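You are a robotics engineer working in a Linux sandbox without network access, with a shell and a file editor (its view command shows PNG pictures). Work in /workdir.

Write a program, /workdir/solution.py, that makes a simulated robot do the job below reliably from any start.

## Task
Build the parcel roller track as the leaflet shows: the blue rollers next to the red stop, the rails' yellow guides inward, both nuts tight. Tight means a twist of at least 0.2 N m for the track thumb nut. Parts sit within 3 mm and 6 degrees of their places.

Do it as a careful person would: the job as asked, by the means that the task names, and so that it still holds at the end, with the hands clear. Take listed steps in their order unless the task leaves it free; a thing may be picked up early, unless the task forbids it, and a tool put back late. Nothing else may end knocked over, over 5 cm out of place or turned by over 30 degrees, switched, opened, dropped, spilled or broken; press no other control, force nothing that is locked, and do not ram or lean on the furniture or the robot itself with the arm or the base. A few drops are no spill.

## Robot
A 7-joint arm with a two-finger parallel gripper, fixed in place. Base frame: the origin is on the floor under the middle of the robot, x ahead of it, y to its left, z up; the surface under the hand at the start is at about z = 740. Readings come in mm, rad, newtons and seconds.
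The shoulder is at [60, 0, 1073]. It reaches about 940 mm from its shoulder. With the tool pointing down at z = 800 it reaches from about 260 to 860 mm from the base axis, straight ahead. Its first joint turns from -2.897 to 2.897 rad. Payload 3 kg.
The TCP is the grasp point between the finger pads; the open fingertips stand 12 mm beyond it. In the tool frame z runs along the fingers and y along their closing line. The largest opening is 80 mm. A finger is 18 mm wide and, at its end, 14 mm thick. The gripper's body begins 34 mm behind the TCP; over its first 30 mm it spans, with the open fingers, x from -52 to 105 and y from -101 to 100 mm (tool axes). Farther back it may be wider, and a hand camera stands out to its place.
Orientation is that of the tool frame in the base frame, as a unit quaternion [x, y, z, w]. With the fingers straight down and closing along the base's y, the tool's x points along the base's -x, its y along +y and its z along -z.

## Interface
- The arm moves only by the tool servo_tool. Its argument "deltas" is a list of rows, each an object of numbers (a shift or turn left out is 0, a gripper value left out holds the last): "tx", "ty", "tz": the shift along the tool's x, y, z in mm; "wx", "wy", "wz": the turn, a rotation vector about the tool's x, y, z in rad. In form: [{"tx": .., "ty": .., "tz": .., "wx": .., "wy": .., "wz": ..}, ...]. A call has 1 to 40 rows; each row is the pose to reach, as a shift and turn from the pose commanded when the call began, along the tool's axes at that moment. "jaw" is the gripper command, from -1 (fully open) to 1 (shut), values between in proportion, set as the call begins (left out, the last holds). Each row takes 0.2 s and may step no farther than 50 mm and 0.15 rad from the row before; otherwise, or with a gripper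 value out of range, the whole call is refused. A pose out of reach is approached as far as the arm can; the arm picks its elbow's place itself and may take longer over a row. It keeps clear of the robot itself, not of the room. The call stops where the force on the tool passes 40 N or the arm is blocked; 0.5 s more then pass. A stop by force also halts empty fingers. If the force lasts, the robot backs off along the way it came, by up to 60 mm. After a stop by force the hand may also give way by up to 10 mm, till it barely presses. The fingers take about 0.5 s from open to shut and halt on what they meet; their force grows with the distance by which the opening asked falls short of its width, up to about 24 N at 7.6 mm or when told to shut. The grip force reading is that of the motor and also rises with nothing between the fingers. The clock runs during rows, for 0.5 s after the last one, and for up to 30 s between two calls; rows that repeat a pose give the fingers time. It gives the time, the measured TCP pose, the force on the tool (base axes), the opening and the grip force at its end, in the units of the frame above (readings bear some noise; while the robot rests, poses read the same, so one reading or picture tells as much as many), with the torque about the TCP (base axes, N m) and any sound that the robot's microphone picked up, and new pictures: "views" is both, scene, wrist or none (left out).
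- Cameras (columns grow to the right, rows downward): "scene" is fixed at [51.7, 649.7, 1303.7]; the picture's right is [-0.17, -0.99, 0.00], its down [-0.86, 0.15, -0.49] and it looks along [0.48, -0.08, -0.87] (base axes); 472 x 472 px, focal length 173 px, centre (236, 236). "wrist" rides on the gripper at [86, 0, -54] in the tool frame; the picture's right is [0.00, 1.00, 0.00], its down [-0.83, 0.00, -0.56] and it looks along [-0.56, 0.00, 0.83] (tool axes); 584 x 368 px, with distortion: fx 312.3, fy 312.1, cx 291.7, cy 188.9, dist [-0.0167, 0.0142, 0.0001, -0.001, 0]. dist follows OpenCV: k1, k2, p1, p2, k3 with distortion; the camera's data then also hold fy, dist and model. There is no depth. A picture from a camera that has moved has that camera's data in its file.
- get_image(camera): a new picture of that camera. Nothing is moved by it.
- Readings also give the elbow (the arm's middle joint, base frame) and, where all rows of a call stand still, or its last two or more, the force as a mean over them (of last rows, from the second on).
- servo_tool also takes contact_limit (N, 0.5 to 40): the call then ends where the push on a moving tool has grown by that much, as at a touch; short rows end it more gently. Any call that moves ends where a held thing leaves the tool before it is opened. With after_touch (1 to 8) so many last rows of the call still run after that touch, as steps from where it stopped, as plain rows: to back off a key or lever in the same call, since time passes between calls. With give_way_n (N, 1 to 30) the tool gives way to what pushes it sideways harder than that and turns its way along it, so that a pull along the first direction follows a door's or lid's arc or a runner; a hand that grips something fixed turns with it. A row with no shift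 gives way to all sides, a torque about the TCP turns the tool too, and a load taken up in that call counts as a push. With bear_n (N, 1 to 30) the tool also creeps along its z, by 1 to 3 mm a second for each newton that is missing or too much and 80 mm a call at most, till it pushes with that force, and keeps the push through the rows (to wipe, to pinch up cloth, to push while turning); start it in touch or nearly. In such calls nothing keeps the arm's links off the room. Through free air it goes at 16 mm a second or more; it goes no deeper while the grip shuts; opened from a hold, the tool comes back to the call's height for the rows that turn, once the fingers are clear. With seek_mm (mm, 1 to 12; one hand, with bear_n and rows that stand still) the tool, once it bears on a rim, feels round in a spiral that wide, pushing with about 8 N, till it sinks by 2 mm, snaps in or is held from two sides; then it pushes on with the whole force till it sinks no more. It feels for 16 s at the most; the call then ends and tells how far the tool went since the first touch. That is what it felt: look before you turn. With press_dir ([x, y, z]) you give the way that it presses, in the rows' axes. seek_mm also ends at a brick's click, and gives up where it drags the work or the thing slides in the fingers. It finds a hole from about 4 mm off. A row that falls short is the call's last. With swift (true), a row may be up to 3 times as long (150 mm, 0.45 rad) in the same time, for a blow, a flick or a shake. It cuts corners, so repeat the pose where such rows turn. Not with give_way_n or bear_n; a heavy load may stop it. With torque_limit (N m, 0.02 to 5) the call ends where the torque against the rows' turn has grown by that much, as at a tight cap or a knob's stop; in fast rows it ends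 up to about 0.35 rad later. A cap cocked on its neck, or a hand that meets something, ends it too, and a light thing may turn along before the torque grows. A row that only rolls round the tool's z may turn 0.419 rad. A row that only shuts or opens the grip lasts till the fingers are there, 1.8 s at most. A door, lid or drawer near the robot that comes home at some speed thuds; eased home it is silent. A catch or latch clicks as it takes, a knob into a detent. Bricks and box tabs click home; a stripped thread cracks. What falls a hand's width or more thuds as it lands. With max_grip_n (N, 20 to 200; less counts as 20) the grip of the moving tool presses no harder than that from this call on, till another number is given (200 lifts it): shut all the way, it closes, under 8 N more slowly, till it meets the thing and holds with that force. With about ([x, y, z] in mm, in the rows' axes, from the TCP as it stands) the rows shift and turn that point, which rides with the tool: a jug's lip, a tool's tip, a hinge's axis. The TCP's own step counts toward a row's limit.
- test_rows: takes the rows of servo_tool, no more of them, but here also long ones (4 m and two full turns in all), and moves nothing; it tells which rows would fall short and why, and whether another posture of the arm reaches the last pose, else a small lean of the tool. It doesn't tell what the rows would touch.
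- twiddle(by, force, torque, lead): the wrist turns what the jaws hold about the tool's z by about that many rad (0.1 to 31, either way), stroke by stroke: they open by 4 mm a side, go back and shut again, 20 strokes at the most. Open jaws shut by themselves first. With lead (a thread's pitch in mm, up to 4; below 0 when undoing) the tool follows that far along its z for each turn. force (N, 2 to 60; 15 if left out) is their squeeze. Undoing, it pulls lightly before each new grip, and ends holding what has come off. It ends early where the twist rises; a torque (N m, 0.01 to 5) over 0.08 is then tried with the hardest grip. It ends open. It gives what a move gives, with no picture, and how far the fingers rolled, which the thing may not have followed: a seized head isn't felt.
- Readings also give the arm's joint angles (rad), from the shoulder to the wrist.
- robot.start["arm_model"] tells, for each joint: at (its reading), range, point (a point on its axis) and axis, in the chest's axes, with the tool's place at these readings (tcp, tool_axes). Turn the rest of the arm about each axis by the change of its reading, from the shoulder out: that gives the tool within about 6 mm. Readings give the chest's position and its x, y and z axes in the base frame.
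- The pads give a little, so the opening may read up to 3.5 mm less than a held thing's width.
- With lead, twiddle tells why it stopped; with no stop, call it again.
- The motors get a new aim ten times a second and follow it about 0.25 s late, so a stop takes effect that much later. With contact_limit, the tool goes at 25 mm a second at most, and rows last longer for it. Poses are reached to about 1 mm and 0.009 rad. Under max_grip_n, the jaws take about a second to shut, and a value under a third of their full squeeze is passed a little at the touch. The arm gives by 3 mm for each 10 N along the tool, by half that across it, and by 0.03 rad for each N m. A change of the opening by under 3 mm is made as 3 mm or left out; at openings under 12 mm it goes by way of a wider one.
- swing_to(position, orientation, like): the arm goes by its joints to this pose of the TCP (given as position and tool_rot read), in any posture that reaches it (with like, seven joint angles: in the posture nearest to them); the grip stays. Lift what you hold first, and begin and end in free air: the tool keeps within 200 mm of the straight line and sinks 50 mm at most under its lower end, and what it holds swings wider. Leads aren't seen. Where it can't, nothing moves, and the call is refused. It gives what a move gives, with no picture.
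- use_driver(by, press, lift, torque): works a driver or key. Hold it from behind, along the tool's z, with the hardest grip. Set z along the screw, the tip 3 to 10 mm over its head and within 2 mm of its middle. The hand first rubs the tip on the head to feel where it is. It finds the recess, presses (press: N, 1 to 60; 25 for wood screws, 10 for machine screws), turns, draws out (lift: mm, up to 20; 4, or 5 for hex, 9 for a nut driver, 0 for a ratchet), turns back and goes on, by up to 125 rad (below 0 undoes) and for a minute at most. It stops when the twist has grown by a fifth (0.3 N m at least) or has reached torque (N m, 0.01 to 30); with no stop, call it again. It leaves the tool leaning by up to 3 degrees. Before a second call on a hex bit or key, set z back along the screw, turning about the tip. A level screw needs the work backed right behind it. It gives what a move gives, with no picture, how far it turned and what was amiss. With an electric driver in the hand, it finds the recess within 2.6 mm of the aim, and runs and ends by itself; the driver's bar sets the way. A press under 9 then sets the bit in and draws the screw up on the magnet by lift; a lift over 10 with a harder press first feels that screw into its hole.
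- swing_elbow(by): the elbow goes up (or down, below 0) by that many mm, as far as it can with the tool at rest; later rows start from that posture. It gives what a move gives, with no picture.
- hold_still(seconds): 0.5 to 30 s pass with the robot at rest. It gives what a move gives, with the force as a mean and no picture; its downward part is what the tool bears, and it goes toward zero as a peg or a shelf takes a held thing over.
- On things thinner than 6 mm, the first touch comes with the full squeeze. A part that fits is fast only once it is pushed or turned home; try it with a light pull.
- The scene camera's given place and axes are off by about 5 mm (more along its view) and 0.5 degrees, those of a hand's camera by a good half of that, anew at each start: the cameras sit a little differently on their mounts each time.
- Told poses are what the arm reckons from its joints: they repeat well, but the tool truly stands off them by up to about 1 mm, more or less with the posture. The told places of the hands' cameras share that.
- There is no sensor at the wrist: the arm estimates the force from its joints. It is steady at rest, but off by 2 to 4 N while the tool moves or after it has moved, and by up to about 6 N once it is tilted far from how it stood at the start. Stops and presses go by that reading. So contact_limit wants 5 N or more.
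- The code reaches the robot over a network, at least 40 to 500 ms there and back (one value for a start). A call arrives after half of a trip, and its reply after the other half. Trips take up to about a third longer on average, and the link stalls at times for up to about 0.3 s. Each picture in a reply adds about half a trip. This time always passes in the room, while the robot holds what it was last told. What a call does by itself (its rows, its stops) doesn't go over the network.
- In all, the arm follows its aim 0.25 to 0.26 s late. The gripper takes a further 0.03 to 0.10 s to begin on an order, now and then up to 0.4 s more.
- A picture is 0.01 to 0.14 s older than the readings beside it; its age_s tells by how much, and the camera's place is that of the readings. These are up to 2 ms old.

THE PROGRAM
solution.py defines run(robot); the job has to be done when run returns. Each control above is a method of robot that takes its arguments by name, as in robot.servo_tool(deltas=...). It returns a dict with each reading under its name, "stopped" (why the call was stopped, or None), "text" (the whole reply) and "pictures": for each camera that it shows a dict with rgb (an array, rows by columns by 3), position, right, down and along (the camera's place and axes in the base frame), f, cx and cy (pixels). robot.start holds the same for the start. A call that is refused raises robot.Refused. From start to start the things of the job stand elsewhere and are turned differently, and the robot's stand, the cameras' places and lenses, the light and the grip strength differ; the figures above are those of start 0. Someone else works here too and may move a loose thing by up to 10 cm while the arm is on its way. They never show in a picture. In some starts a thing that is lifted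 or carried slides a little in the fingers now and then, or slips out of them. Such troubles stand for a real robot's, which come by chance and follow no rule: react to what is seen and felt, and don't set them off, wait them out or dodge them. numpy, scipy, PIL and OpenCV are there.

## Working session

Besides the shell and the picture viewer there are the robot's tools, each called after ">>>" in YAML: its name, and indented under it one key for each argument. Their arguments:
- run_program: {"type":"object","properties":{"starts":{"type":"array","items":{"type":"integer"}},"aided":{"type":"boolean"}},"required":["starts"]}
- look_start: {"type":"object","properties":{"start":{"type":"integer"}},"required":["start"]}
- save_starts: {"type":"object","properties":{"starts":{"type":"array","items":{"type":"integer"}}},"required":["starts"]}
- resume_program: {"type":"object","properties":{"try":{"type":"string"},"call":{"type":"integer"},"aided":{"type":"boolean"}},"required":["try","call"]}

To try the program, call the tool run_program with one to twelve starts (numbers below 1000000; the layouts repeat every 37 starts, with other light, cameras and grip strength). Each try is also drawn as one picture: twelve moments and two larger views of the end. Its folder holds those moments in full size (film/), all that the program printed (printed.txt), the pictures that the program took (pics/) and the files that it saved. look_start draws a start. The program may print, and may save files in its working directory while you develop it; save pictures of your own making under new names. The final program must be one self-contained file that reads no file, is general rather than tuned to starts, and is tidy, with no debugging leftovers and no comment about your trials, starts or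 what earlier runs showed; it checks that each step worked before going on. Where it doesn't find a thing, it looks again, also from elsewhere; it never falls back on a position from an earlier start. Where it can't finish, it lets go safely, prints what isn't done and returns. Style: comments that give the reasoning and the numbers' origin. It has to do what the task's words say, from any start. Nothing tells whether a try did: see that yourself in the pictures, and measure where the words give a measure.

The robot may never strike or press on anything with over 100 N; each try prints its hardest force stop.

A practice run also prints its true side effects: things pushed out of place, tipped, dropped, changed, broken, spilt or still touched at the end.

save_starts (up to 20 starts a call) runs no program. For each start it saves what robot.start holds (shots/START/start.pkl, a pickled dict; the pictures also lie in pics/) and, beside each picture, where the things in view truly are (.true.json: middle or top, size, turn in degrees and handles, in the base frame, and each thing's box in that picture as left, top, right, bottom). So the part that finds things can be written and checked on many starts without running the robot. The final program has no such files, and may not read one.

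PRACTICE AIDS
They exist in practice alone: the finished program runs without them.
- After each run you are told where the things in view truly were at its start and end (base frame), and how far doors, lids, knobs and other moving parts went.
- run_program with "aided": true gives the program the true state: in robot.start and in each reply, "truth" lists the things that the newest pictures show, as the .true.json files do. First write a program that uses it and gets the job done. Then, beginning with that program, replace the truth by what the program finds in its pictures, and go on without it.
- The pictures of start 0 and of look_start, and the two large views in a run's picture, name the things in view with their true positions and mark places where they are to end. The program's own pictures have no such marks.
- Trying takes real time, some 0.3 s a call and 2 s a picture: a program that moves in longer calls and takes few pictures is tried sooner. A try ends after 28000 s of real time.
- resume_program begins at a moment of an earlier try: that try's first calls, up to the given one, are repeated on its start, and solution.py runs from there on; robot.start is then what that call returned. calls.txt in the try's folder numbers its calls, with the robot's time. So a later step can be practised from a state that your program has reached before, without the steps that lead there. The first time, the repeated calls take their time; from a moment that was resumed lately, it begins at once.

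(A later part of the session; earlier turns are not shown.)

View /workdir/tmp/sheet_scene_0.png

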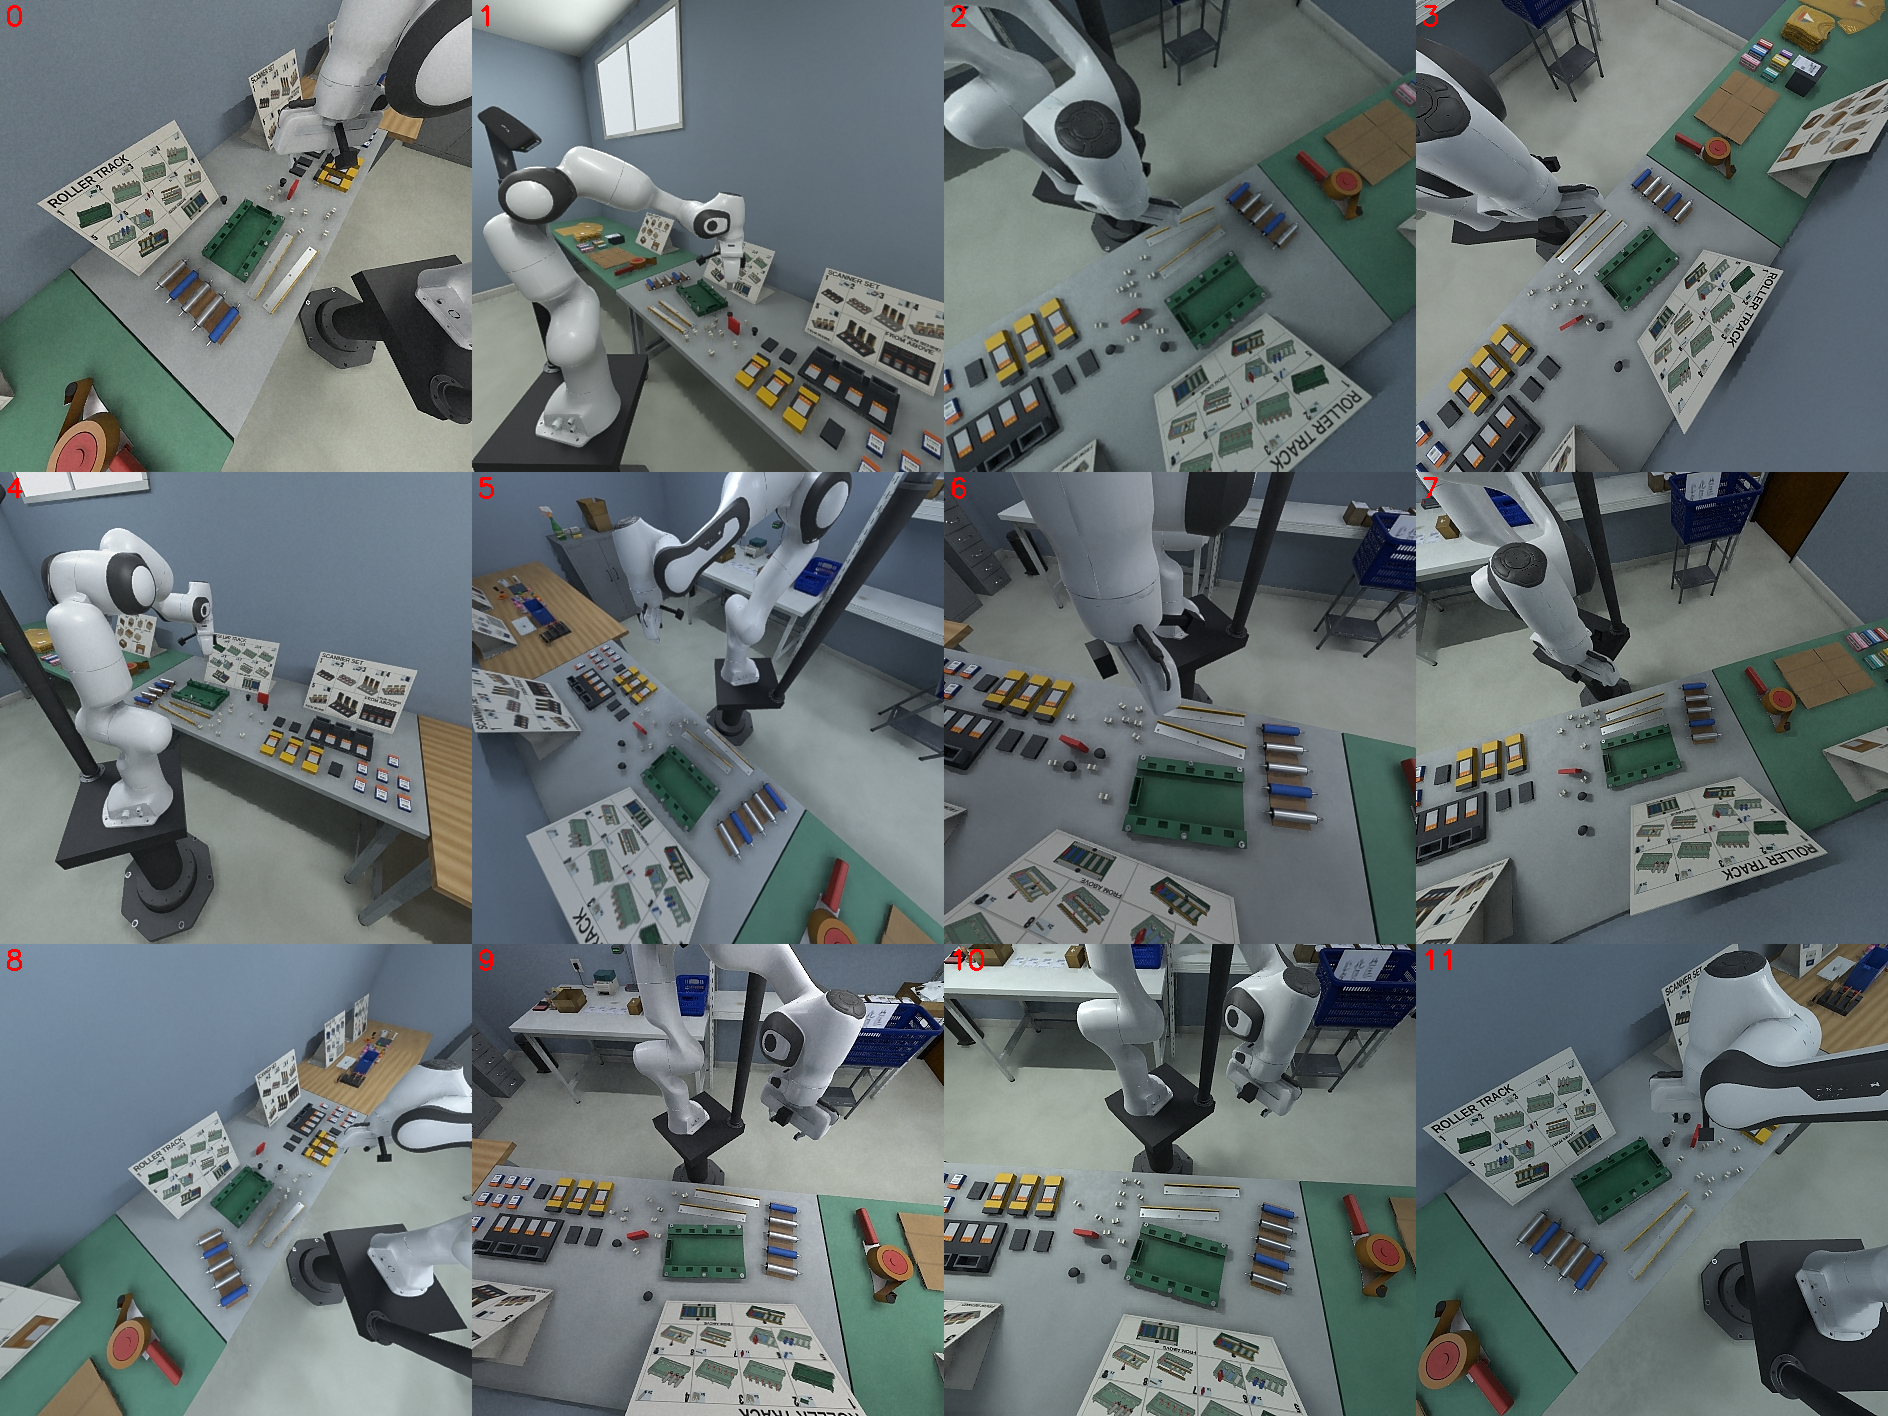

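View /workdir/tmp/sheet_wrist_0.png

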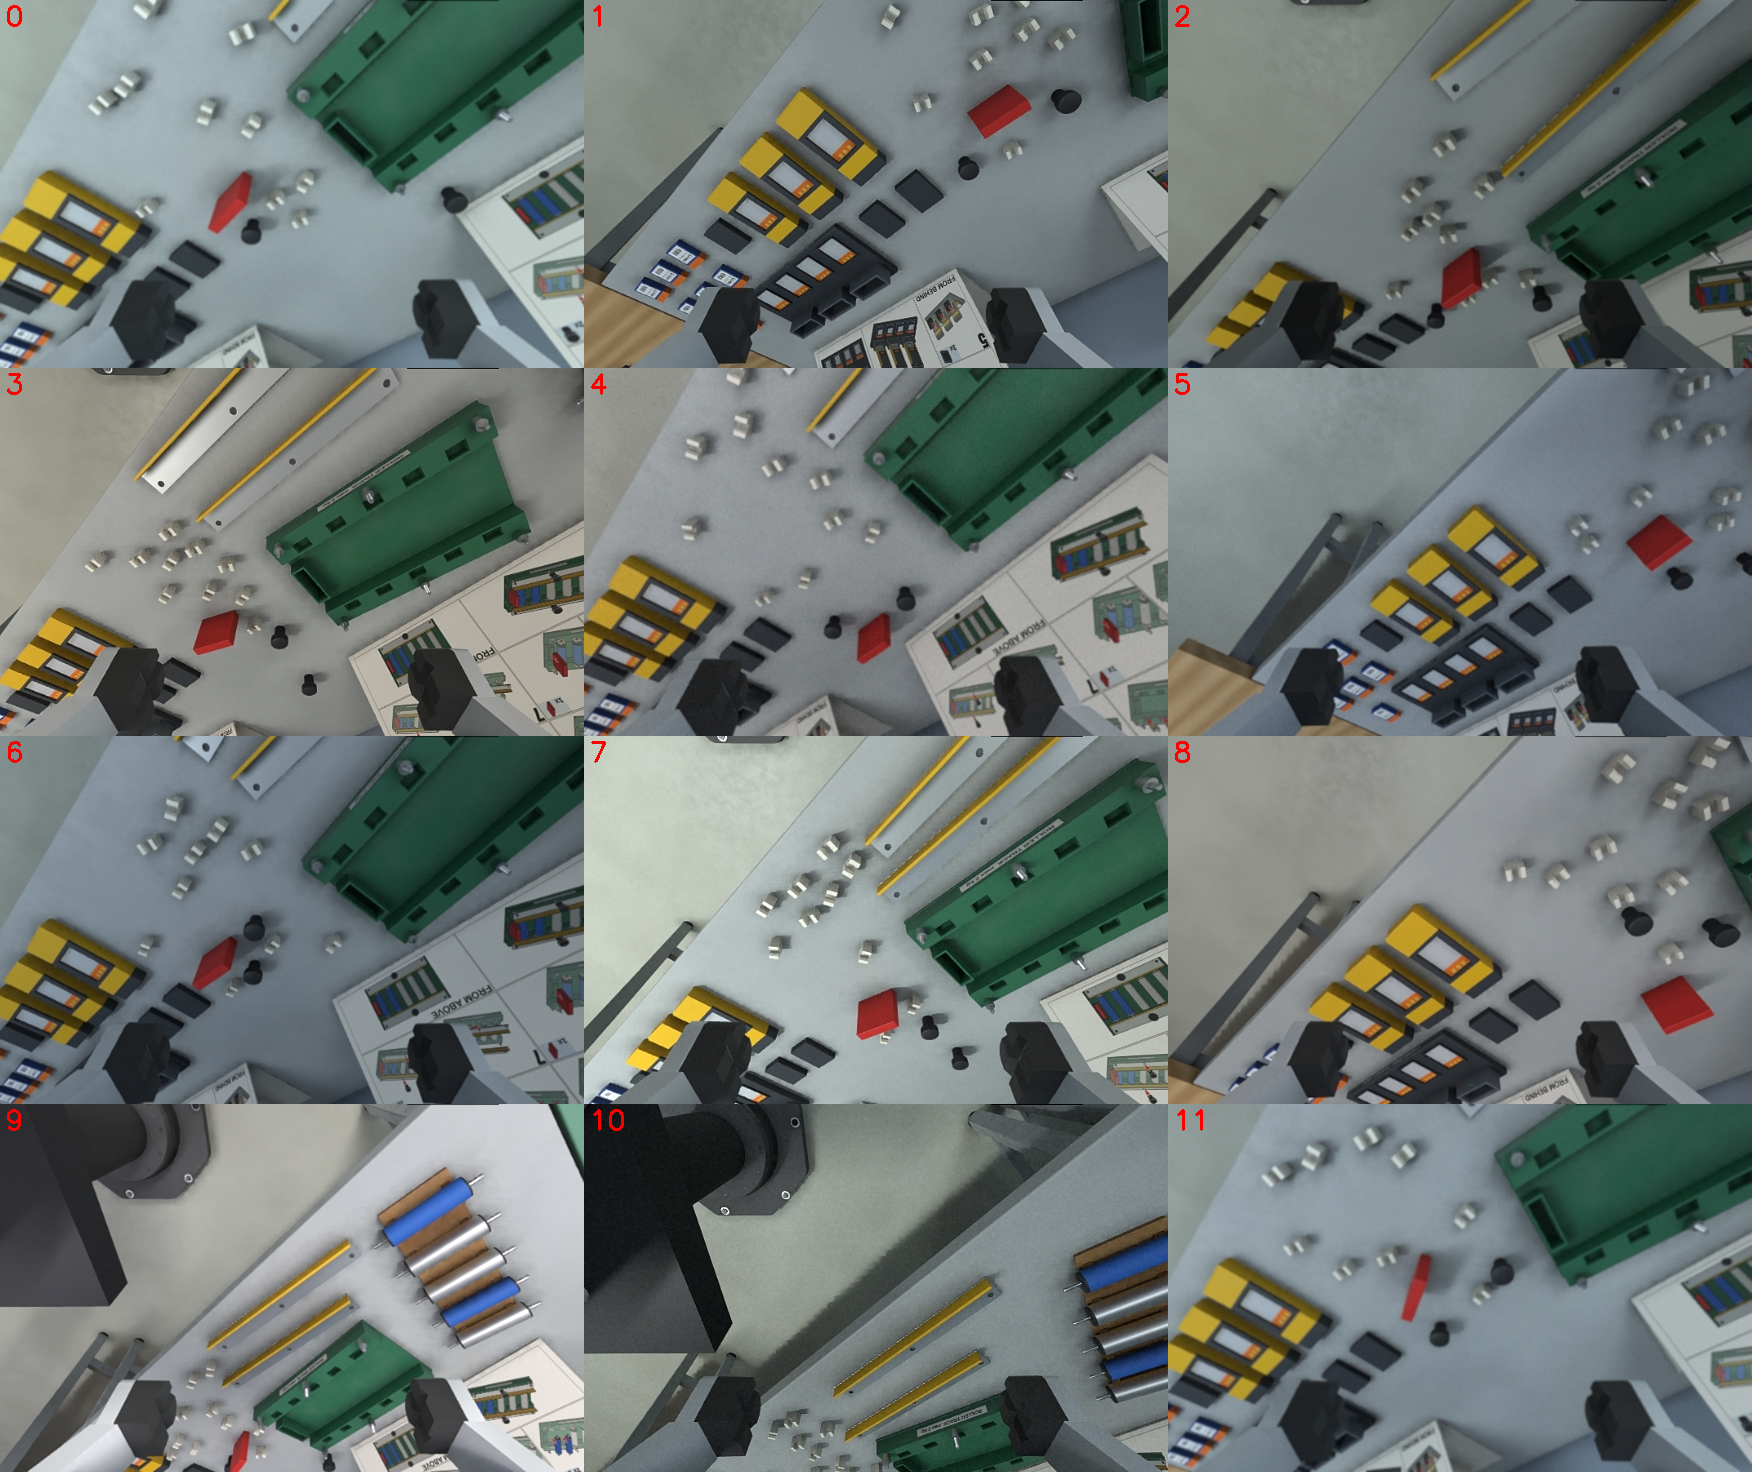

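>>> save_starts:
  starts: [20,21,22,23,24,25,26,27,28,29,30,31,32,33,34,35,36]

```text
shots/20: start.pkl, pics/000_scene.true.json, pics/000_wrist.true.json
shots/21: start.pkl, pics/000_scene.true.json, pics/000_wrist.true.json
shots/22: start.pkl, pics/000_scene.true.json, pics/000_wrist.true.json
shots/23: start.pkl, pics/000_scene.true.json, pics/000_wrist.true.json
shots/24: start.pkl, pics/000_scene.true.json, pics/000_wrist.true.json
shots/25: start.pkl, pics/000_scene.true.json, pics/000_wrist.true.json
shots/26: start.pkl, pics/000_scene.true.json, pics/000_wrist.true.json
shots/27: start.pkl, pics/000_scene.true.json, pics/000_wrist.true.json
shots/28: start.pkl, pics/000_scene.true.json, pics/000_wrist.true.json
shots/29: start.pkl, pics/000_scene.true.json, pics/000_wrist.true.json
shots/30: start.pkl, pics/000_scene.true.json, pics/000_wrist.true.json
shots/31: start.pkl, pics/000_scene.true.json, pics/000_wrist.true.json
shots/32: start.pkl, pics/000_scene.true.json, pics/000_wrist.true.json
shots/33: start.pkl, pics/000_scene.true.json, pics/000_wrist.true.json
shots/34: start.pkl, pics/000_scene.true.json, pics/000_wrist.true.json
shots/35: start.pkl, pics/000_scene.true.json, pics/000_wrist.true.json
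shots/36: start.pkl, pics/000_scene.true.json, pics/000_wrist.true.json
```

```bash
cd /workdir; cat > tmp/sheet2.py <<'E'
import pickle, cv2, numpy as np, json
for s in range(37):
    d=pickle.load(open(f'shots/{s}/start.pkl','rb'))
    p=d['pictures']
    T={}
    for c in ('scene','wrist'):
        for t in json.load(open(f'shots/{s}/pics/000_{c}.true.json'))['things']:
            T[(t['name'],tuple(t['centre']))]=t
    fr=[t for t in T.values() if t['name']=='track frame']
    ro=sorted([t for t in T.values() if 'roller' in t['name']],key=lambda t:np.hypot(*t['centre'][:2]))
    print(s,d['position'],np.round(p['scene']['position']),[ (t['centre'][:2],t['yaw']) for t in fr], ''.join(t['name'][0] for t in ro), round(np.hypot(ro[-1]['centre'][0]-60,ro[-1]['centre'][1])), [round(np.hypot(t['centre'][0]-60,t['centre'][1])) for t in T.values() if 'nut' in t['name']], d['joint angles'][0])
ims=[]
for s in (12,13,14,15,16,17,18,19,20,21,22,23):
    d=pickle.load(open(f'shots/{s}/start.pkl','rb'))
    im=d['pictures']['scene']['rgb'][:,:,::-1].copy()
    cv2.putText(im,str(s),(5,25),0,0.9,(0,0,255),2); ims.append(im)
cv2.imwrite('tmp/s2.png',np.vstack([np.hstack(ims[i:i+4]) for i in range(0,12,4)]))
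E
python3 tmp/sheet2.py
```

```text
0 [375.1, 415.7, 1031.0] [  52.  650. 1304.] [([350.0, 570.0], -43.0)] bssbs 849 [] 0.916
1 [469.0, 195.2, 1089.0] [ 400. -497. 1466.] [([355.0, 606.0], -59.0)] bssbs 864 [] 0.436
2 [249.1, 364.2, 993.7] [ 399.  500. 1463.] [([384.0, 609.0], -42.0)] bssbs 819 [] 1.077
3 [229.8, 468.5, 1052.7] [ 399.  650. 1463.] [([348.0, 604.0], -53.0)] bssbs 815 [] 1.199
4 [337.9, 446.0, 1056.8] [ 221. -497. 1465.] [([313.0, 596.0], -43.0)] bssbs 790 [] 1.012
5 [402.2, 81.9, 1077.3] [ 220.  648. 1464.] [([337.0, 590.0], -43.0)] bssbs 775 [] 0.229
6 [346.9, 439.4, 1048.6] [ 399.  648. 1304.] [([350.0, 607.0], -38.0)] bssbs 775 [] 0.99
7 [238.5, 374.2, 1027.6] [ 399.  649. 1464.] [([349.0, 575.0], -48.0)] bssbs 780 [] 1.112
8 [400.4, 157.5, 1005.2] [  52.  650. 1464.] [([373.0, 576.0], -46.0)] bssbs 749 [] 0.412
9 [-25.6, 483.7, 1055.1] [ 399.  649. 1464.] [([355.0, 569.0], -40.0)] bssbs 794 [] 0.991
10 [-63.5, 439.5, 995.6] [ 399.  649. 1464.] [([372.0, 603.0], -57.0)] bssbs 835 [] 0.869
11 [396.2, 395.6, 1034.1] [  51.  500. 1464.] [([370.0, 595.0], -56.0)] bssbs 873 [] 0.855
12 [49.6, 498.4, 1050.7] [ 399.  649. 1464.] [([351.0, 597.0], -35.0)] bssbs 823 [] 1.044
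13 [190.9, 502.7, 1045.8] [ 399.  500. 1303.] [([379.0, 612.0], -42.0)] bssbs 814 [] 1.314
14 [446.0, 100.3, 1046.8] [  52.  649. 1304.] [([342.0, 586.0], -40.0)] bssbs 814 [] 0.225
15 [101.8, 360.9, 1071.9] [ 399.  648. 1304.] [([339.0, 615.0], -47.0)] bssbs 840 [] 1.347
16 [392.4, -212.9, 985.1] [  52.  499. 1464.] [([677.0, 177.0], -76.0)] bssbs 858 [] 0.009
17 [0.3, 389.5, 1087.9] [ 399.  500. 1464.] [([349.0, 577.0], -37.0)] bssbs 864 [] 1.035
18 [509.2, 145.9, 988.9] [  51.  500. 1464.] [([374.0, 603.0], -47.0)] bssbs 765 [696, 763] 0.311
19 [267.0, 488.8, 997.2] [ 399. -647. 1465.] [([337.0, 617.0], -42.0)] bssbs 804 [] 1.166
20 [-64.0, 405.3, 1013.6] [ 399.  500. 1463.] [([370.0, 595.0], -49.0)] bssbs 824 [] 1.295
21 [-9.2, 533.6, 994.7] [ 400. -497. 1464.] [([351.0, 572.0], -40.0)] bssbs 866 [] 1.703
22 [171.4, 394.0, 1045.8] [ 399.  649. 1464.] [([365.0, 627.0], -45.0)] bssbs 850 [] 1.279
23 [393.4, 398.4, 1050.8] [  52.  649. 1303.] [([358.0, 608.0], -39.0)] bssbs 841 [] 0.873
24 [344.6, 400.9, 1048.2] [ 221.  649. 1303.] [([346.0, 577.0], -49.0)] bssbs 837 [] 0.951
25 [229.5, 412.0, 1051.1] [ 399.  500. 1303.] [([343.0, 625.0], -46.0)] bssbs 832 [] 1.171
26 [84.6, 416.9, 1015.3] [ 399. -497. 1466.] [([355.0, 565.0], -48.0)] bssbs 818 [] 1.269
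27 [-1.2, 462.4, 1028.8] [ 399.  648. 1304.] [([377.0, 599.0], -47.0)] bssbs 832 [] 0.803
28 [446.3, 190.3, 1035.4] [ 400.  500. 1463.] [([367.0, 619.0], -53.0)] bssbs 850 [675] 0.433
29 [380.9, -136.3, 1042.8] [ 222.  648. 1304.] [([701.0, 151.0], -93.0)] bssbs 752 [] -0.38
30 [371.2, 367.4, 1073.3] [  51.  500. 1464.] [([362.0, 591.0], -44.0)] bssbs 831 [] 0.867
31 [359.6, 429.4, 1019.1] [ 399. -498. 1464.] [([386.0, 591.0], -46.0)] bssbs 795 [] 0.96
32 [-20.8, 410.0, 1022.9] [ 220.  649. 1303.] [([333.0, 593.0], -48.0)] bssbs 848 [] 1.073
33 [351.1, 311.6, 1081.0] [  52.  650. 1304.] [([327.0, 598.0], -44.0)] bssbs 806 [] 0.829
34 [157.8, 364.2, 1075.6] [ 399.  499. 1463.] [([380.0, 616.0], -44.0)] bssbs 789 [] 1.3
35 [262.0, 312.4, 984.6] [  51. -647. 1305.] [([697.0, 182.0], -92.0)] bssbs 781 [] 0.983
36 [302.9, 470.6, 1089.1] [  52.  649. 1304.] [([383.0, 606.0], -52.0)] bssbs 828 [] 1.059
```

```bash
cd /workdir; cat > tmp/q.py <<'E'
import pickle, numpy as np
d=pickle.load(open('shots/0/start.pkl','rb'))
p=d['pictures']['scene']
def hit(u,v,z):
    r=p['along']+p['right']*(u-p['cx'])/p['f']+p['down']*(v-p['cy'])/p['f']
    return p['position']+r*(z-p['position'][2])/r[2]
print(hit(141,275,740),hit(221,195,740))
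for z in (900,950,1000): print(hit(38,204,z),hit(175,121,z))
E
python3 tmp/q.py
```

```text
[267.76367969 932.21114491 740.        ] [570.16397976 626.83956126 740.        ]
[ 479.29292095 1174.73379709  900.        ] [865.91456387 773.29626097 900.        ]
[ 426.33367883 1109.70607884  950.        ] [765.07055051 757.98832674 950.        ]
[ 373.3744367 1044.6783606 1000.       ] [ 664.22653715  742.68039251 1000.        ]
```

View /workdir/tmp/s2.png

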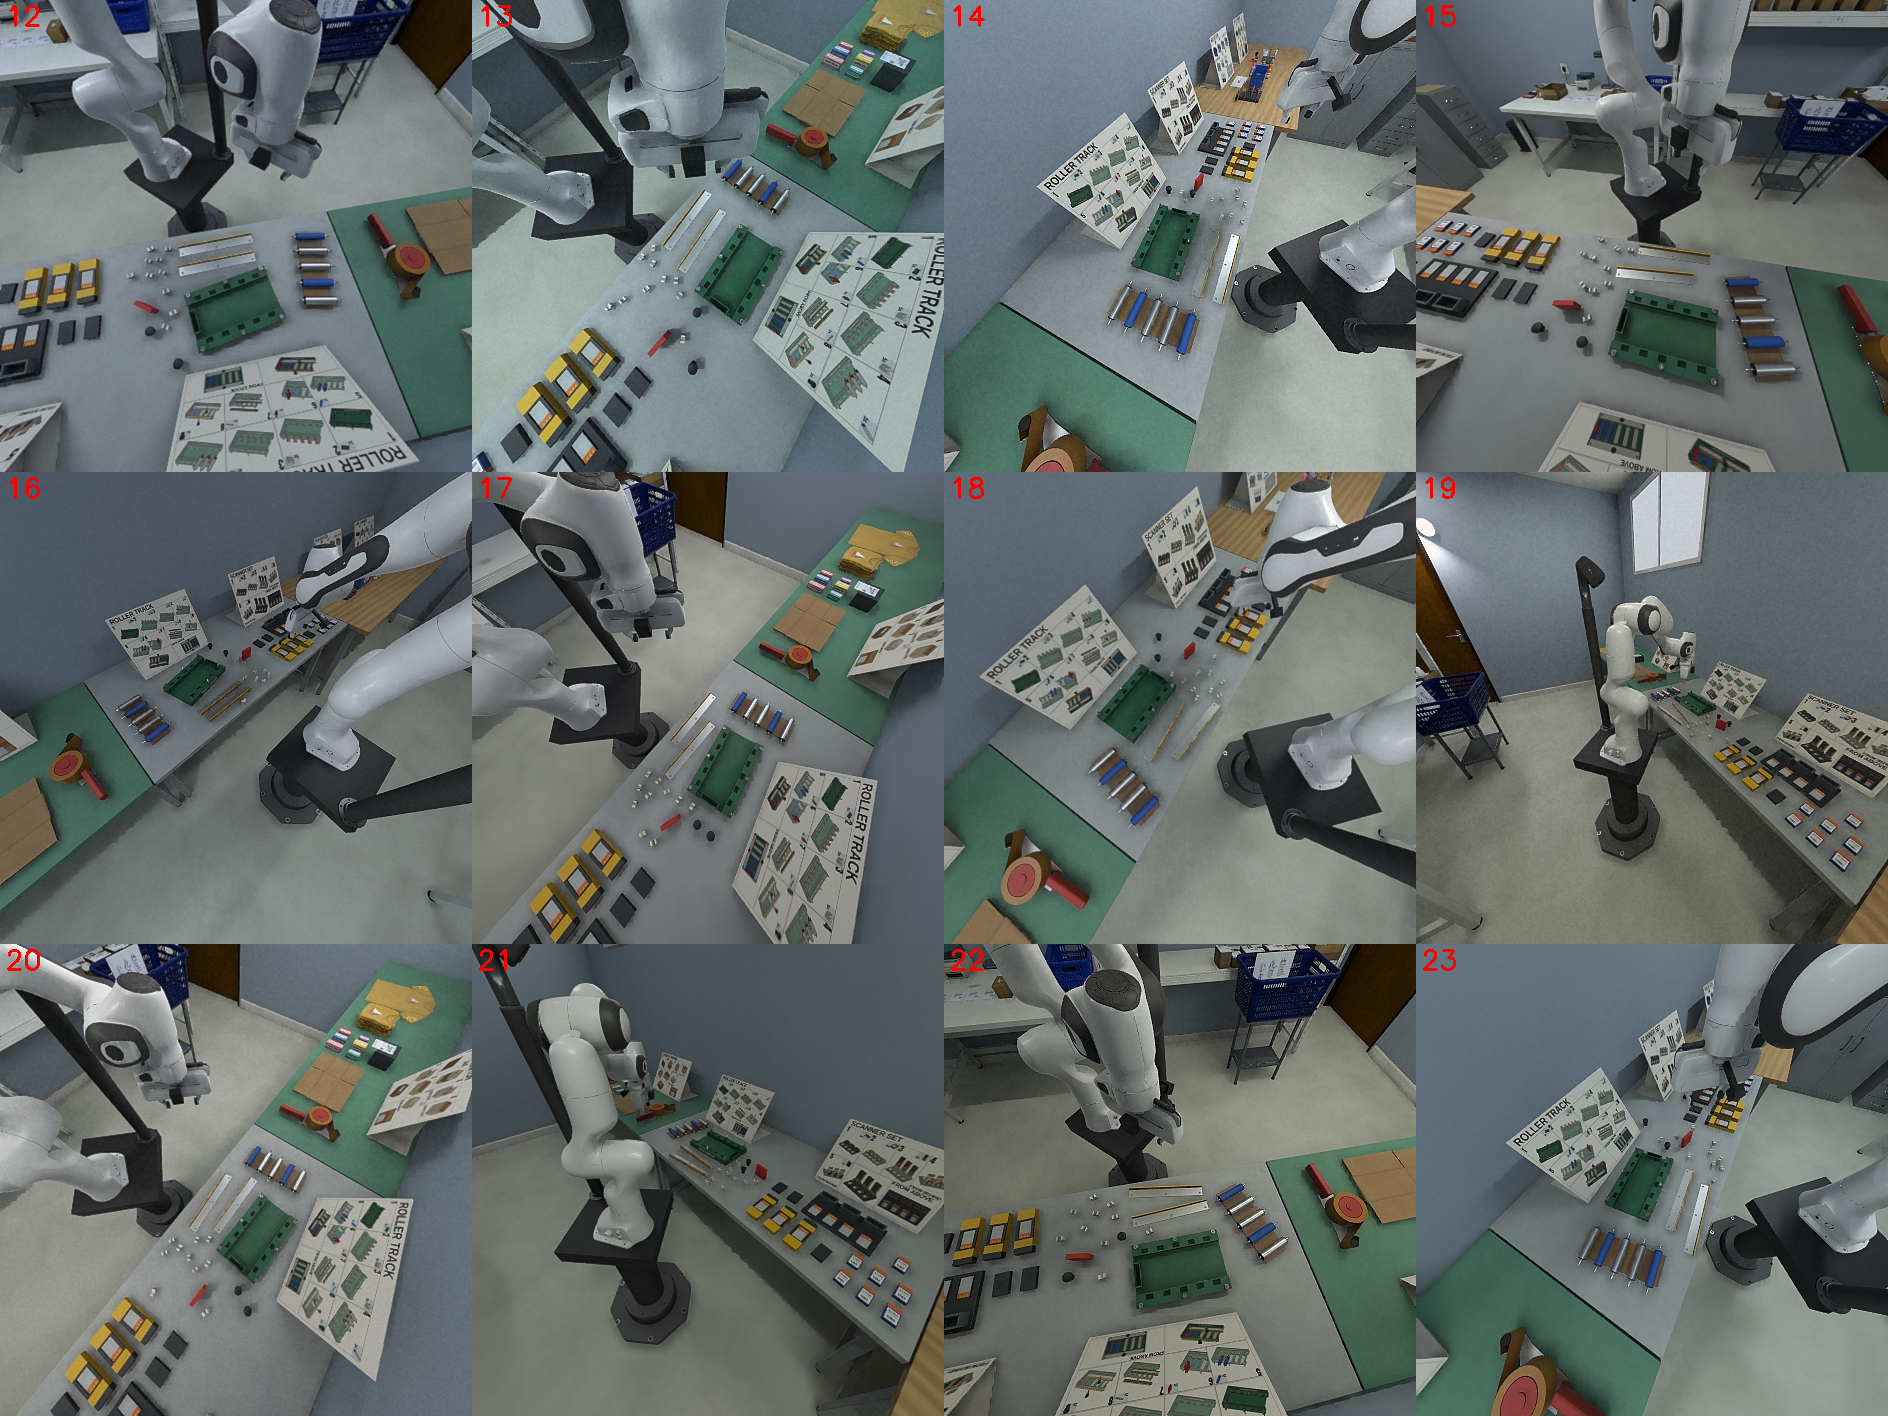

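```bash
cd /workdir; mkdir -p dev; cat > dev/base.py <<'E'
import numpy as np, cv2, pickle
from scipy.spatial.transform import Rotation as Rot
def Rz(a):
    c,s=np.cos(a),np.sin(a); return np.array([[c,-s,0],[s,c,0],[0,0,1.]])
def down(yaw,pitch=0.0):
    return Rz(yaw)@Rot.from_rotvec([0,-pitch,0]).as_matrix()@np.diag([-1.,1,-1])
CAM=np.array([86.,0,-54])
class Arm:
    def __init__(s,robot):
        s.r=robot; s.last=robot.start
        s.p=np.array(s.last['position'],float); s.R=Rot.from_quat(s.last['tool_rot']).as_matrix(); s.n=0
    def meas(s):
        return np.array(s.last['position'],float),Rot.from_quat(s.last['tool_rot']).as_matrix()
    def go(s,p=None,R=None,step=40,astep=0.14,hold=0,**kw):
        p=s.p if p is None else np.array(p,float); R=s.R if R is None else R
        d=s.R.T@(p-s.p); w=Rot.from_matrix(s.R.T@R).as_rotvec()
        n=int(max(1,np.ceil(np.linalg.norm(d)/step),np.ceil(np.linalg.norm(w)/astep)))
        rows=[dict(zip(('tx','ty','tz','wx','wy','wz'),map(float,np.r_[d,w]*min(i,n)/n))) for i in range(1,n+1+hold)]
        s.last=s.r.servo_tool(deltas=rows,**kw)
        s.p,s.R=p,R
        if s.last['stopped']:
            print('STOP',s.last['stopped']); s.p,s.R=s.meas()
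        return s.last
    def snap(s,name=None):
        r=s.r.get_image(camera='wrist')
        if name: pickle.dump((r,s.last),open(name+'.pkl','wb'))
        return r
E
cat dev/base.py > solution.py; cat >> solution.py <<'E'
def run(robot):
    a=Arm(robot)
    y=np.radians(45)
    b0=np.array([268,932,740.]); b1=np.array([570,627,740.]); up=np.array([92,110,265.])
    n=np.array([-0.636,-0.636,0.44])
    R=down(y,np.radians(30))
    k=0
    for v in (0.72,0.45,0.25):
        for u in ((0.25,0.75) if k%2==0 else (0.75,0.25)):
            c=b0+(b1-b0)*u+up*v+n*170
            r=a.go(c-R@CAM,R,hold=1,views='wrist')
            print(r['text']); print(a.p)
        k+=1
    a.go([350,500,1000],down(y),views='wrist')
    print(robot.get_image(camera='wrist').keys())
E
```

```text
(no output)
```

>>> run_program:
  starts: [0]
  aided: true

```text
start 0: the program ran to its end; ended at 16 s after 8 calls; force stops 0; side effects: none; picture: runs/004_start0/film.png
truly, at the start (base frame, mm): track frame middle [350.0, 570.0, 769.0], turned -43.0 degrees; bearing block middle [310.0, 284.0, 751.0], turned -42.0 degrees; bearing block middle [383.0, 243.0, 751.0], turned -43.0 degrees; bearing block middle [546.0, 221.0, 751.0], turned -63.0 degrees; bearing block middle [335.0, 368.0, 751.0], turned -68.0 degrees; bearing block middle [414.0, 321.0, 751.0], turned -24.0 degrees; bearing block middle [403.0, 211.0, 751.0], turned -54.0 degrees; bearing block middle [505.0, 432.0, 751.0], turned -35.0 degrees; bearing block middle [532.0, 394.0, 751.0], turned -53.0 degrees; bearing block middle [565.0, 427.0, 751.0], turned -65.0 degrees; bearing block middle [429.0, 370.0, 751.0], turned -38.0 degrees; steel roller middle [124.0, 719.0, 759.0],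 turned 40.0 degrees; steel roller middle [167.0, 755.0, 759.0], turned 40.0 degrees; steel roller middle [253.0, 827.0, 759.0], turned 40.0 degrees; blue brake roller middle [81.0, 683.0, 759.0], turned 40.0 degrees; blue brake roller middle [210.0, 791.0, 759.0], turned 40.0 degrees
truly, at the end (base frame, mm): track frame middle [350.0, 570.0, 769.0], turned -43.0 degrees; bearing block middle [310.0, 284.0, 751.0], turned -42.0 degrees; bearing block middle [383.0, 243.0, 751.0], turned -43.0 degrees; bearing block middle [546.0, 221.0, 751.0], turned -63.0 degrees; bearing block middle [335.0, 368.0, 751.0], turned -68.0 degrees; bearing block middle [414.0, 321.0, 751.0], turned -24.0 degrees; bearing block middle [403.0, 211.0, 751.0], turned -54.0 degrees; bearing block middle [505.0, 432.0, 751.0], turned -35.0 degrees; bearing block middle [532.0, 394.0, 751.0], turned -53.0 degrees; bearing block middle [565.0, 427.0, 751.0], turned -65.0 degrees; bearing block middle [429.0, 370.0, 751.0], turned -38.0 degrees; steel roller middle [124.0, 719.0, 759.0], turned 40.0 degrees; steel roller middle [167.0, 755.0, 759.0], turned 40.0 degrees; steel roller middle [253.0, 827.0, 759.0], turned 40.0 degrees; blue brake roller middle [81.0, 683.0, 759.0], turned 40.0 degrees; blue brake roller middle [210.0, 791.0, 759.0], turned 40.0 degrees
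], [0.0, 1.0, 0.0], [0.0, 0.0, 1.0]]
[ 373.37591256  898.58591256 1001.8346282 ]
time_s: 6.7
position: [502.2, 642.2, 1001.0]
tool_rot: [-0.308, 0.927, 0.083, 0.199]
contact_force: [1.2, -0.8, -0.4]
moment: [0.05, -0.13, -0.17]
width: 80.1
grasp_force: 0.3
joint angles: [0.888, 0.602, 0.112, 1.525, -0.295, 0.611, 0.532]
elbow: [209.1, 197.0, 1287.2]
joints allow a turn about the tool's z of: [2.094, -4.538]
chest position: [0.0, -0.0, 1073.0]
chest axes: [[1.0, 0.0, 0.0], [0.0, 1.0, 0.0], [0.0, 0.0, 1.0]]
[ 524.37591256  746.08591256 1001.8346282 ]
time_s: 8.1
position: [467.7, 613.7, 933.2]
tool_rot: [-0.308, 0.926, 0.083, 0.2]
contact_force: [2.0, 0.5, -0.2]
moment: [0.03, 0.05, -0.05]
width: 80.1
grasp_force: 0.1
joint angles: [0.925, 0.571, 0.065, 1.763, -0.363, 0.407, 0.634]
elbow: [200.1, 195.2, 1294.0]
joints allow a turn about the tool's z of: [2.269, -4.712]
chest position: [0.0, -0.0, 1073.0]
chest axes: [[1.0, 0.0, 0.0], [0.0, 1.0, 0.0], [0.0, 0.0, 1.0]]
[499.53591256 716.38591256 930.2846282 ]
time_s: 10.2
position: [338.3, 784.7, 938.9]
tool_rot: [-0.309, 0.926, 0.084, 0.2]
contact_force: [1.1, -0.8, 0.0]
moment: [0.1, -0.15, -0.04]
width: 80.1
grasp_force: 0.0
joint angles: [1.227, 0.899, 0.049, 1.157, -0.382, 0.742, 0.846]
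elbow: [157.0, 282.0, 1204.9]
joints allow a turn about the tool's z of: [1.571, -4.712]
chest position: [0.0, -0.0, 1073.0]
chest axes: [[1.0, 0.0002, 0.0], [-0.0002, 1.0, 0.0], [0.0, 0.0, 1.0]]
[348.53591256 868.88591256 930.2846282 ]
time_s: 11.4
position: [312.7, 764.2, 889.3]
tool_rot: [-0.308, 0.926, 0.084, 0.2]
contact_force: [0.2, 0.0, -0.4]
moment: [0.13, -0.28, -0.1]
width: 80.1
grasp_force: 0.0
joint angles: [1.262, 0.862, 0.016, 1.349, -0.429, 0.595, 0.944]
elbow: [148.0, 279.9, 1216.1]
joints allow a turn about the tool's z of: [1.745, -4.887]
chest position: [0.0, -0.0, 1073.0]
chest axes: [[1.0, 0.0, 0.0], [0.0, 1.0, 0.0], [0.0, 0.0, 1.0]]
[330.13591256 846.88591256 877.2846282 ]
time_s: 13.4
position: [441.7, 592.9, 882.5]
tool_rot: [-0.308, 0.927, 0.084, 0.199]
contact_force: [0.7, 0.3, -1.0]
moment: [0.03, -0.28, -0.03]
width: 80.1
grasp_force: 0.2
joint angles: [0.967, 0.585, 0.014, 1.888, -0.447, 0.271, 0.742]
elbow: [196.9, 201.0, 1291.0]
joints allow a turn about the tool's z of: [2.269, -4.712]
chest position: [0.0, -0.1, 1073.0]
chest axes: [[1.0, -0.0001, 0.0], [0.0001, 1.0, 0.0], [0.0, 0.0, 1.0]]
[481.13591256 694.38591256 877.2846282 ]
dict_keys(['stopped', 'text', 'taken', 'truth', 'pictures'])
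```

```bash
cd /workdir; head -30 runs/004_start0/printed.txt; ls runs/004_start0 runs/004_start0/pics; cat runs/004_start0/calls.txt | cut -c1-300; cat > tmp/mont.py <<'E'
import sys, cv2, numpy as np
out=sys.argv[1]; cols=int(sys.argv[2]); sc=float(sys.argv[3]); fs=sys.argv[4:]
ims=[]
for f in fs:
    im=cv2.imread(f); im=cv2.resize(im,None,fx=sc,fy=sc,interpolation=cv2.INTER_CUBIC if sc>=1 else cv2.INTER_AREA)
    cv2.putText(im,f.split('/')[-1][:-4],(3,14),0,0.5,(0,0,255),1); ims.append(im)
H=max(i.shape[0] for i in ims); W=max(i.shape[1] for i in ims)
ims=[cv2.copyMakeBorder(i,0,H-i.shape[0],0,W-i.shape[1],0) for i in ims]
while len(ims)%cols: ims.append(np.zeros_like(ims[0]))
cv2.imwrite(out,np.vstack([np.hstack(ims[i:i+cols]) for i in range(0,len(ims),cols)]))
E
python3 tmp/mont.py tmp/m.png 2 1.5 $(ls runs/004_start0/pics/*wrist.png | head -7 | tail -6)
```

```text
time_s: 3.7
position: [373.6, 813.4, 1007.4]
tool_rot: [-0.308, 0.926, 0.084, 0.199]
contact_force: [0.7, -0.4, -0.3]
moment: [-0.07, -0.19, -0.24]
width: 80.1
grasp_force: 0.0
joint angles: [1.216, 1.187, 0.096, 0.469, -0.335, 1.119, 0.684]
elbow: [164.9, 306.1, 1115.2]
out of reach, approached as far as the arm can: row 11 (row 11: the arm is stretched; short by 11.0 mm and 0.017 rad)
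joints allow a turn about the tool's z of: [1.396, -4.363]
chest position: [0.0, -0.0, 1073.0]
chest axes: [[1.0, 0.0, 0.0], [0.0, 1.0, 0.0], [0.0, 0.0, 1.0]]
[ 373.37591256  898.58591256 1001.8346282 ]
time_s: 6.7
position: [502.2, 642.2, 1001.0]
tool_rot: [-0.308, 0.927, 0.083, 0.199]
contact_force: [1.2, -0.8, -0.4]
moment: [0.05, -0.13, -0.17]
width: 80.1
grasp_force: 0.3
joint angles: [0.888, 0.602, 0.112, 1.525, -0.295, 0.611, 0.532]
elbow: [209.1, 197.0, 1287.2]
joints allow a turn about the tool's z of: [2.094, -4.538]
chest position: [0.0, -0.0, 1073.0]
chest axes: [[1.0, 0.0, 0.0], [0.0, 1.0, 0.0], [0.0, 0.0, 1.0]]
[ 524.37591256  746.08591256 1001.8346282 ]
time_s: 8.1
position: [467.7, 613.7, 933.2]
tool_rot: [-0.308, 0.926, 0.083, 0.2]
runs/004_start0:
calls.txt
film
film.png
pics
printed.txt
solution.py

runs/004_start0/pics:
000_scene.json
000_scene.png
000_wrist.json
000_wrist.png
001_wrist.json
001_wrist.png
002_wrist.json
002_wrist.png
004_wrist.json
004_wrist.png
005_wrist.json
005_wrist.png
006_wrist.json
006_wrist.png
007_wrist.json
007_wrist.png
009_wrist.json
009_wrist.png
010_wrist.json
010_wrist.png
1 3.7 s servo_tool
2 6.7 s servo_tool
3 8.1 s servo_tool
4 10.2 s servo_tool
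5 11.4 s servo_tool
6 13.4 s servo_tool
7 15.6 s servo_tool
8 15.7 s get_image
```

View /workdir/tmp/m.png

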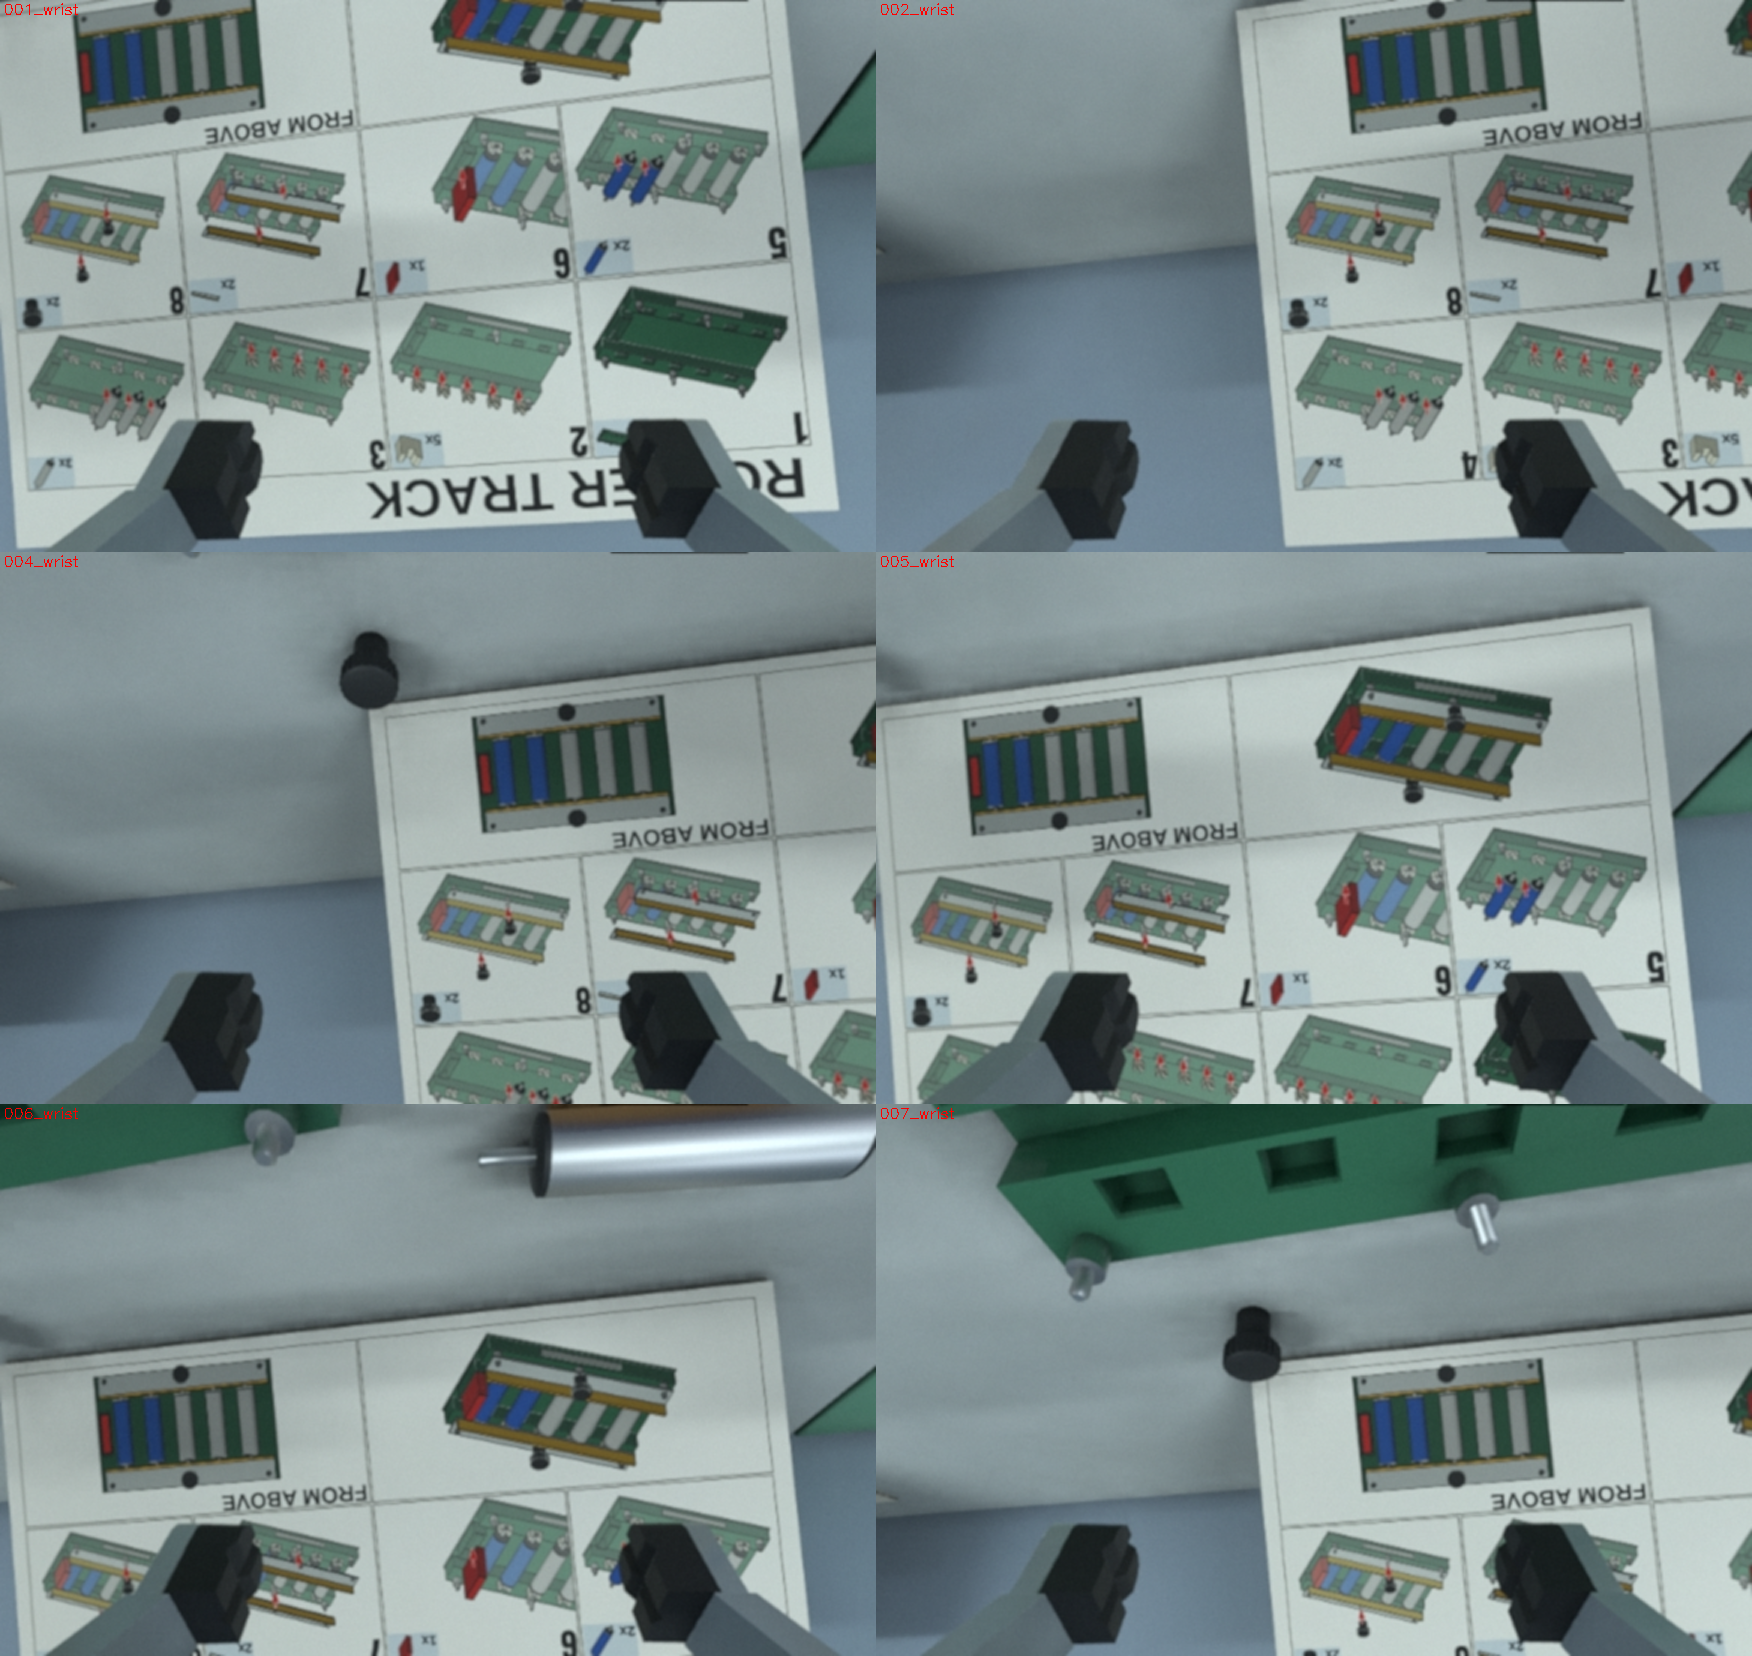

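```bash
cd /workdir; python3 -c "
import cv2
im=cv2.imread('runs/004_start0/pics/001_wrist.png')[::-1,::-1]
cv2.imwrite('tmp/m.png',cv2.resize(im,None,fx=3,fy=3,interpolation=cv2.INTER_CUBIC))"
cat dev/base.py > solution.py; cat >> solution.py <<'E'
def run(robot):
    a=Arm(robot)
    def view(target,yaw,dist,pitch=0,name=None):
        R=down(np.radians(yaw),np.radians(pitch))
        along=R@np.array([-0.56,0,0.83])
        c=np.array(target,float)-along*dist
        p=c-R@CAM
        if np.linalg.norm(p[:2]-a.p[:2])>30:
            a.go([a.p[0],a.p[1],max(a.p[2],880)],views='none')
            a.go([p[0],p[1],max(p[2],880)],R,views='none')
        r=a.go(p,R,hold=2,views='wrist')
        print(name,p.round(1),r['position'],[l for l in r['text'].split('\n') if 'reach' in l])
        pickle.dump(r,open(name+'.pkl','wb'))
    view([350,570,765],47,330,-15,'f0')
    view([350,570,765],47,230,0,'f1')
    view([350,570,765],137,230,0,'f2')
    view([350,570,765],-43,230,0,'f3')
    view([350,570,765],227,230,0,'f4')
    view([430,495,765],-43,150,0,'f5')
    view([414,321,751],66,120,0,'b0')
    view([414,321,751],-24,120,0,'b1')
    view([310,284,751],48,125,0,'b2')
    view([500,330,760],45,200,0,'s0')
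    view([500,330,760],135,200,0,'s1')
    view([200,450,750],45,260,0,'r0')
    view([200,450,750],135,220,0,'r1')
    view([167,755,759],40,260,0,'o0')
    view([124,719,759],130,180,0,'o1')
    a.go([300,500,1000],down(0.7),views='wrist')
E
```

```text
(no output)
```

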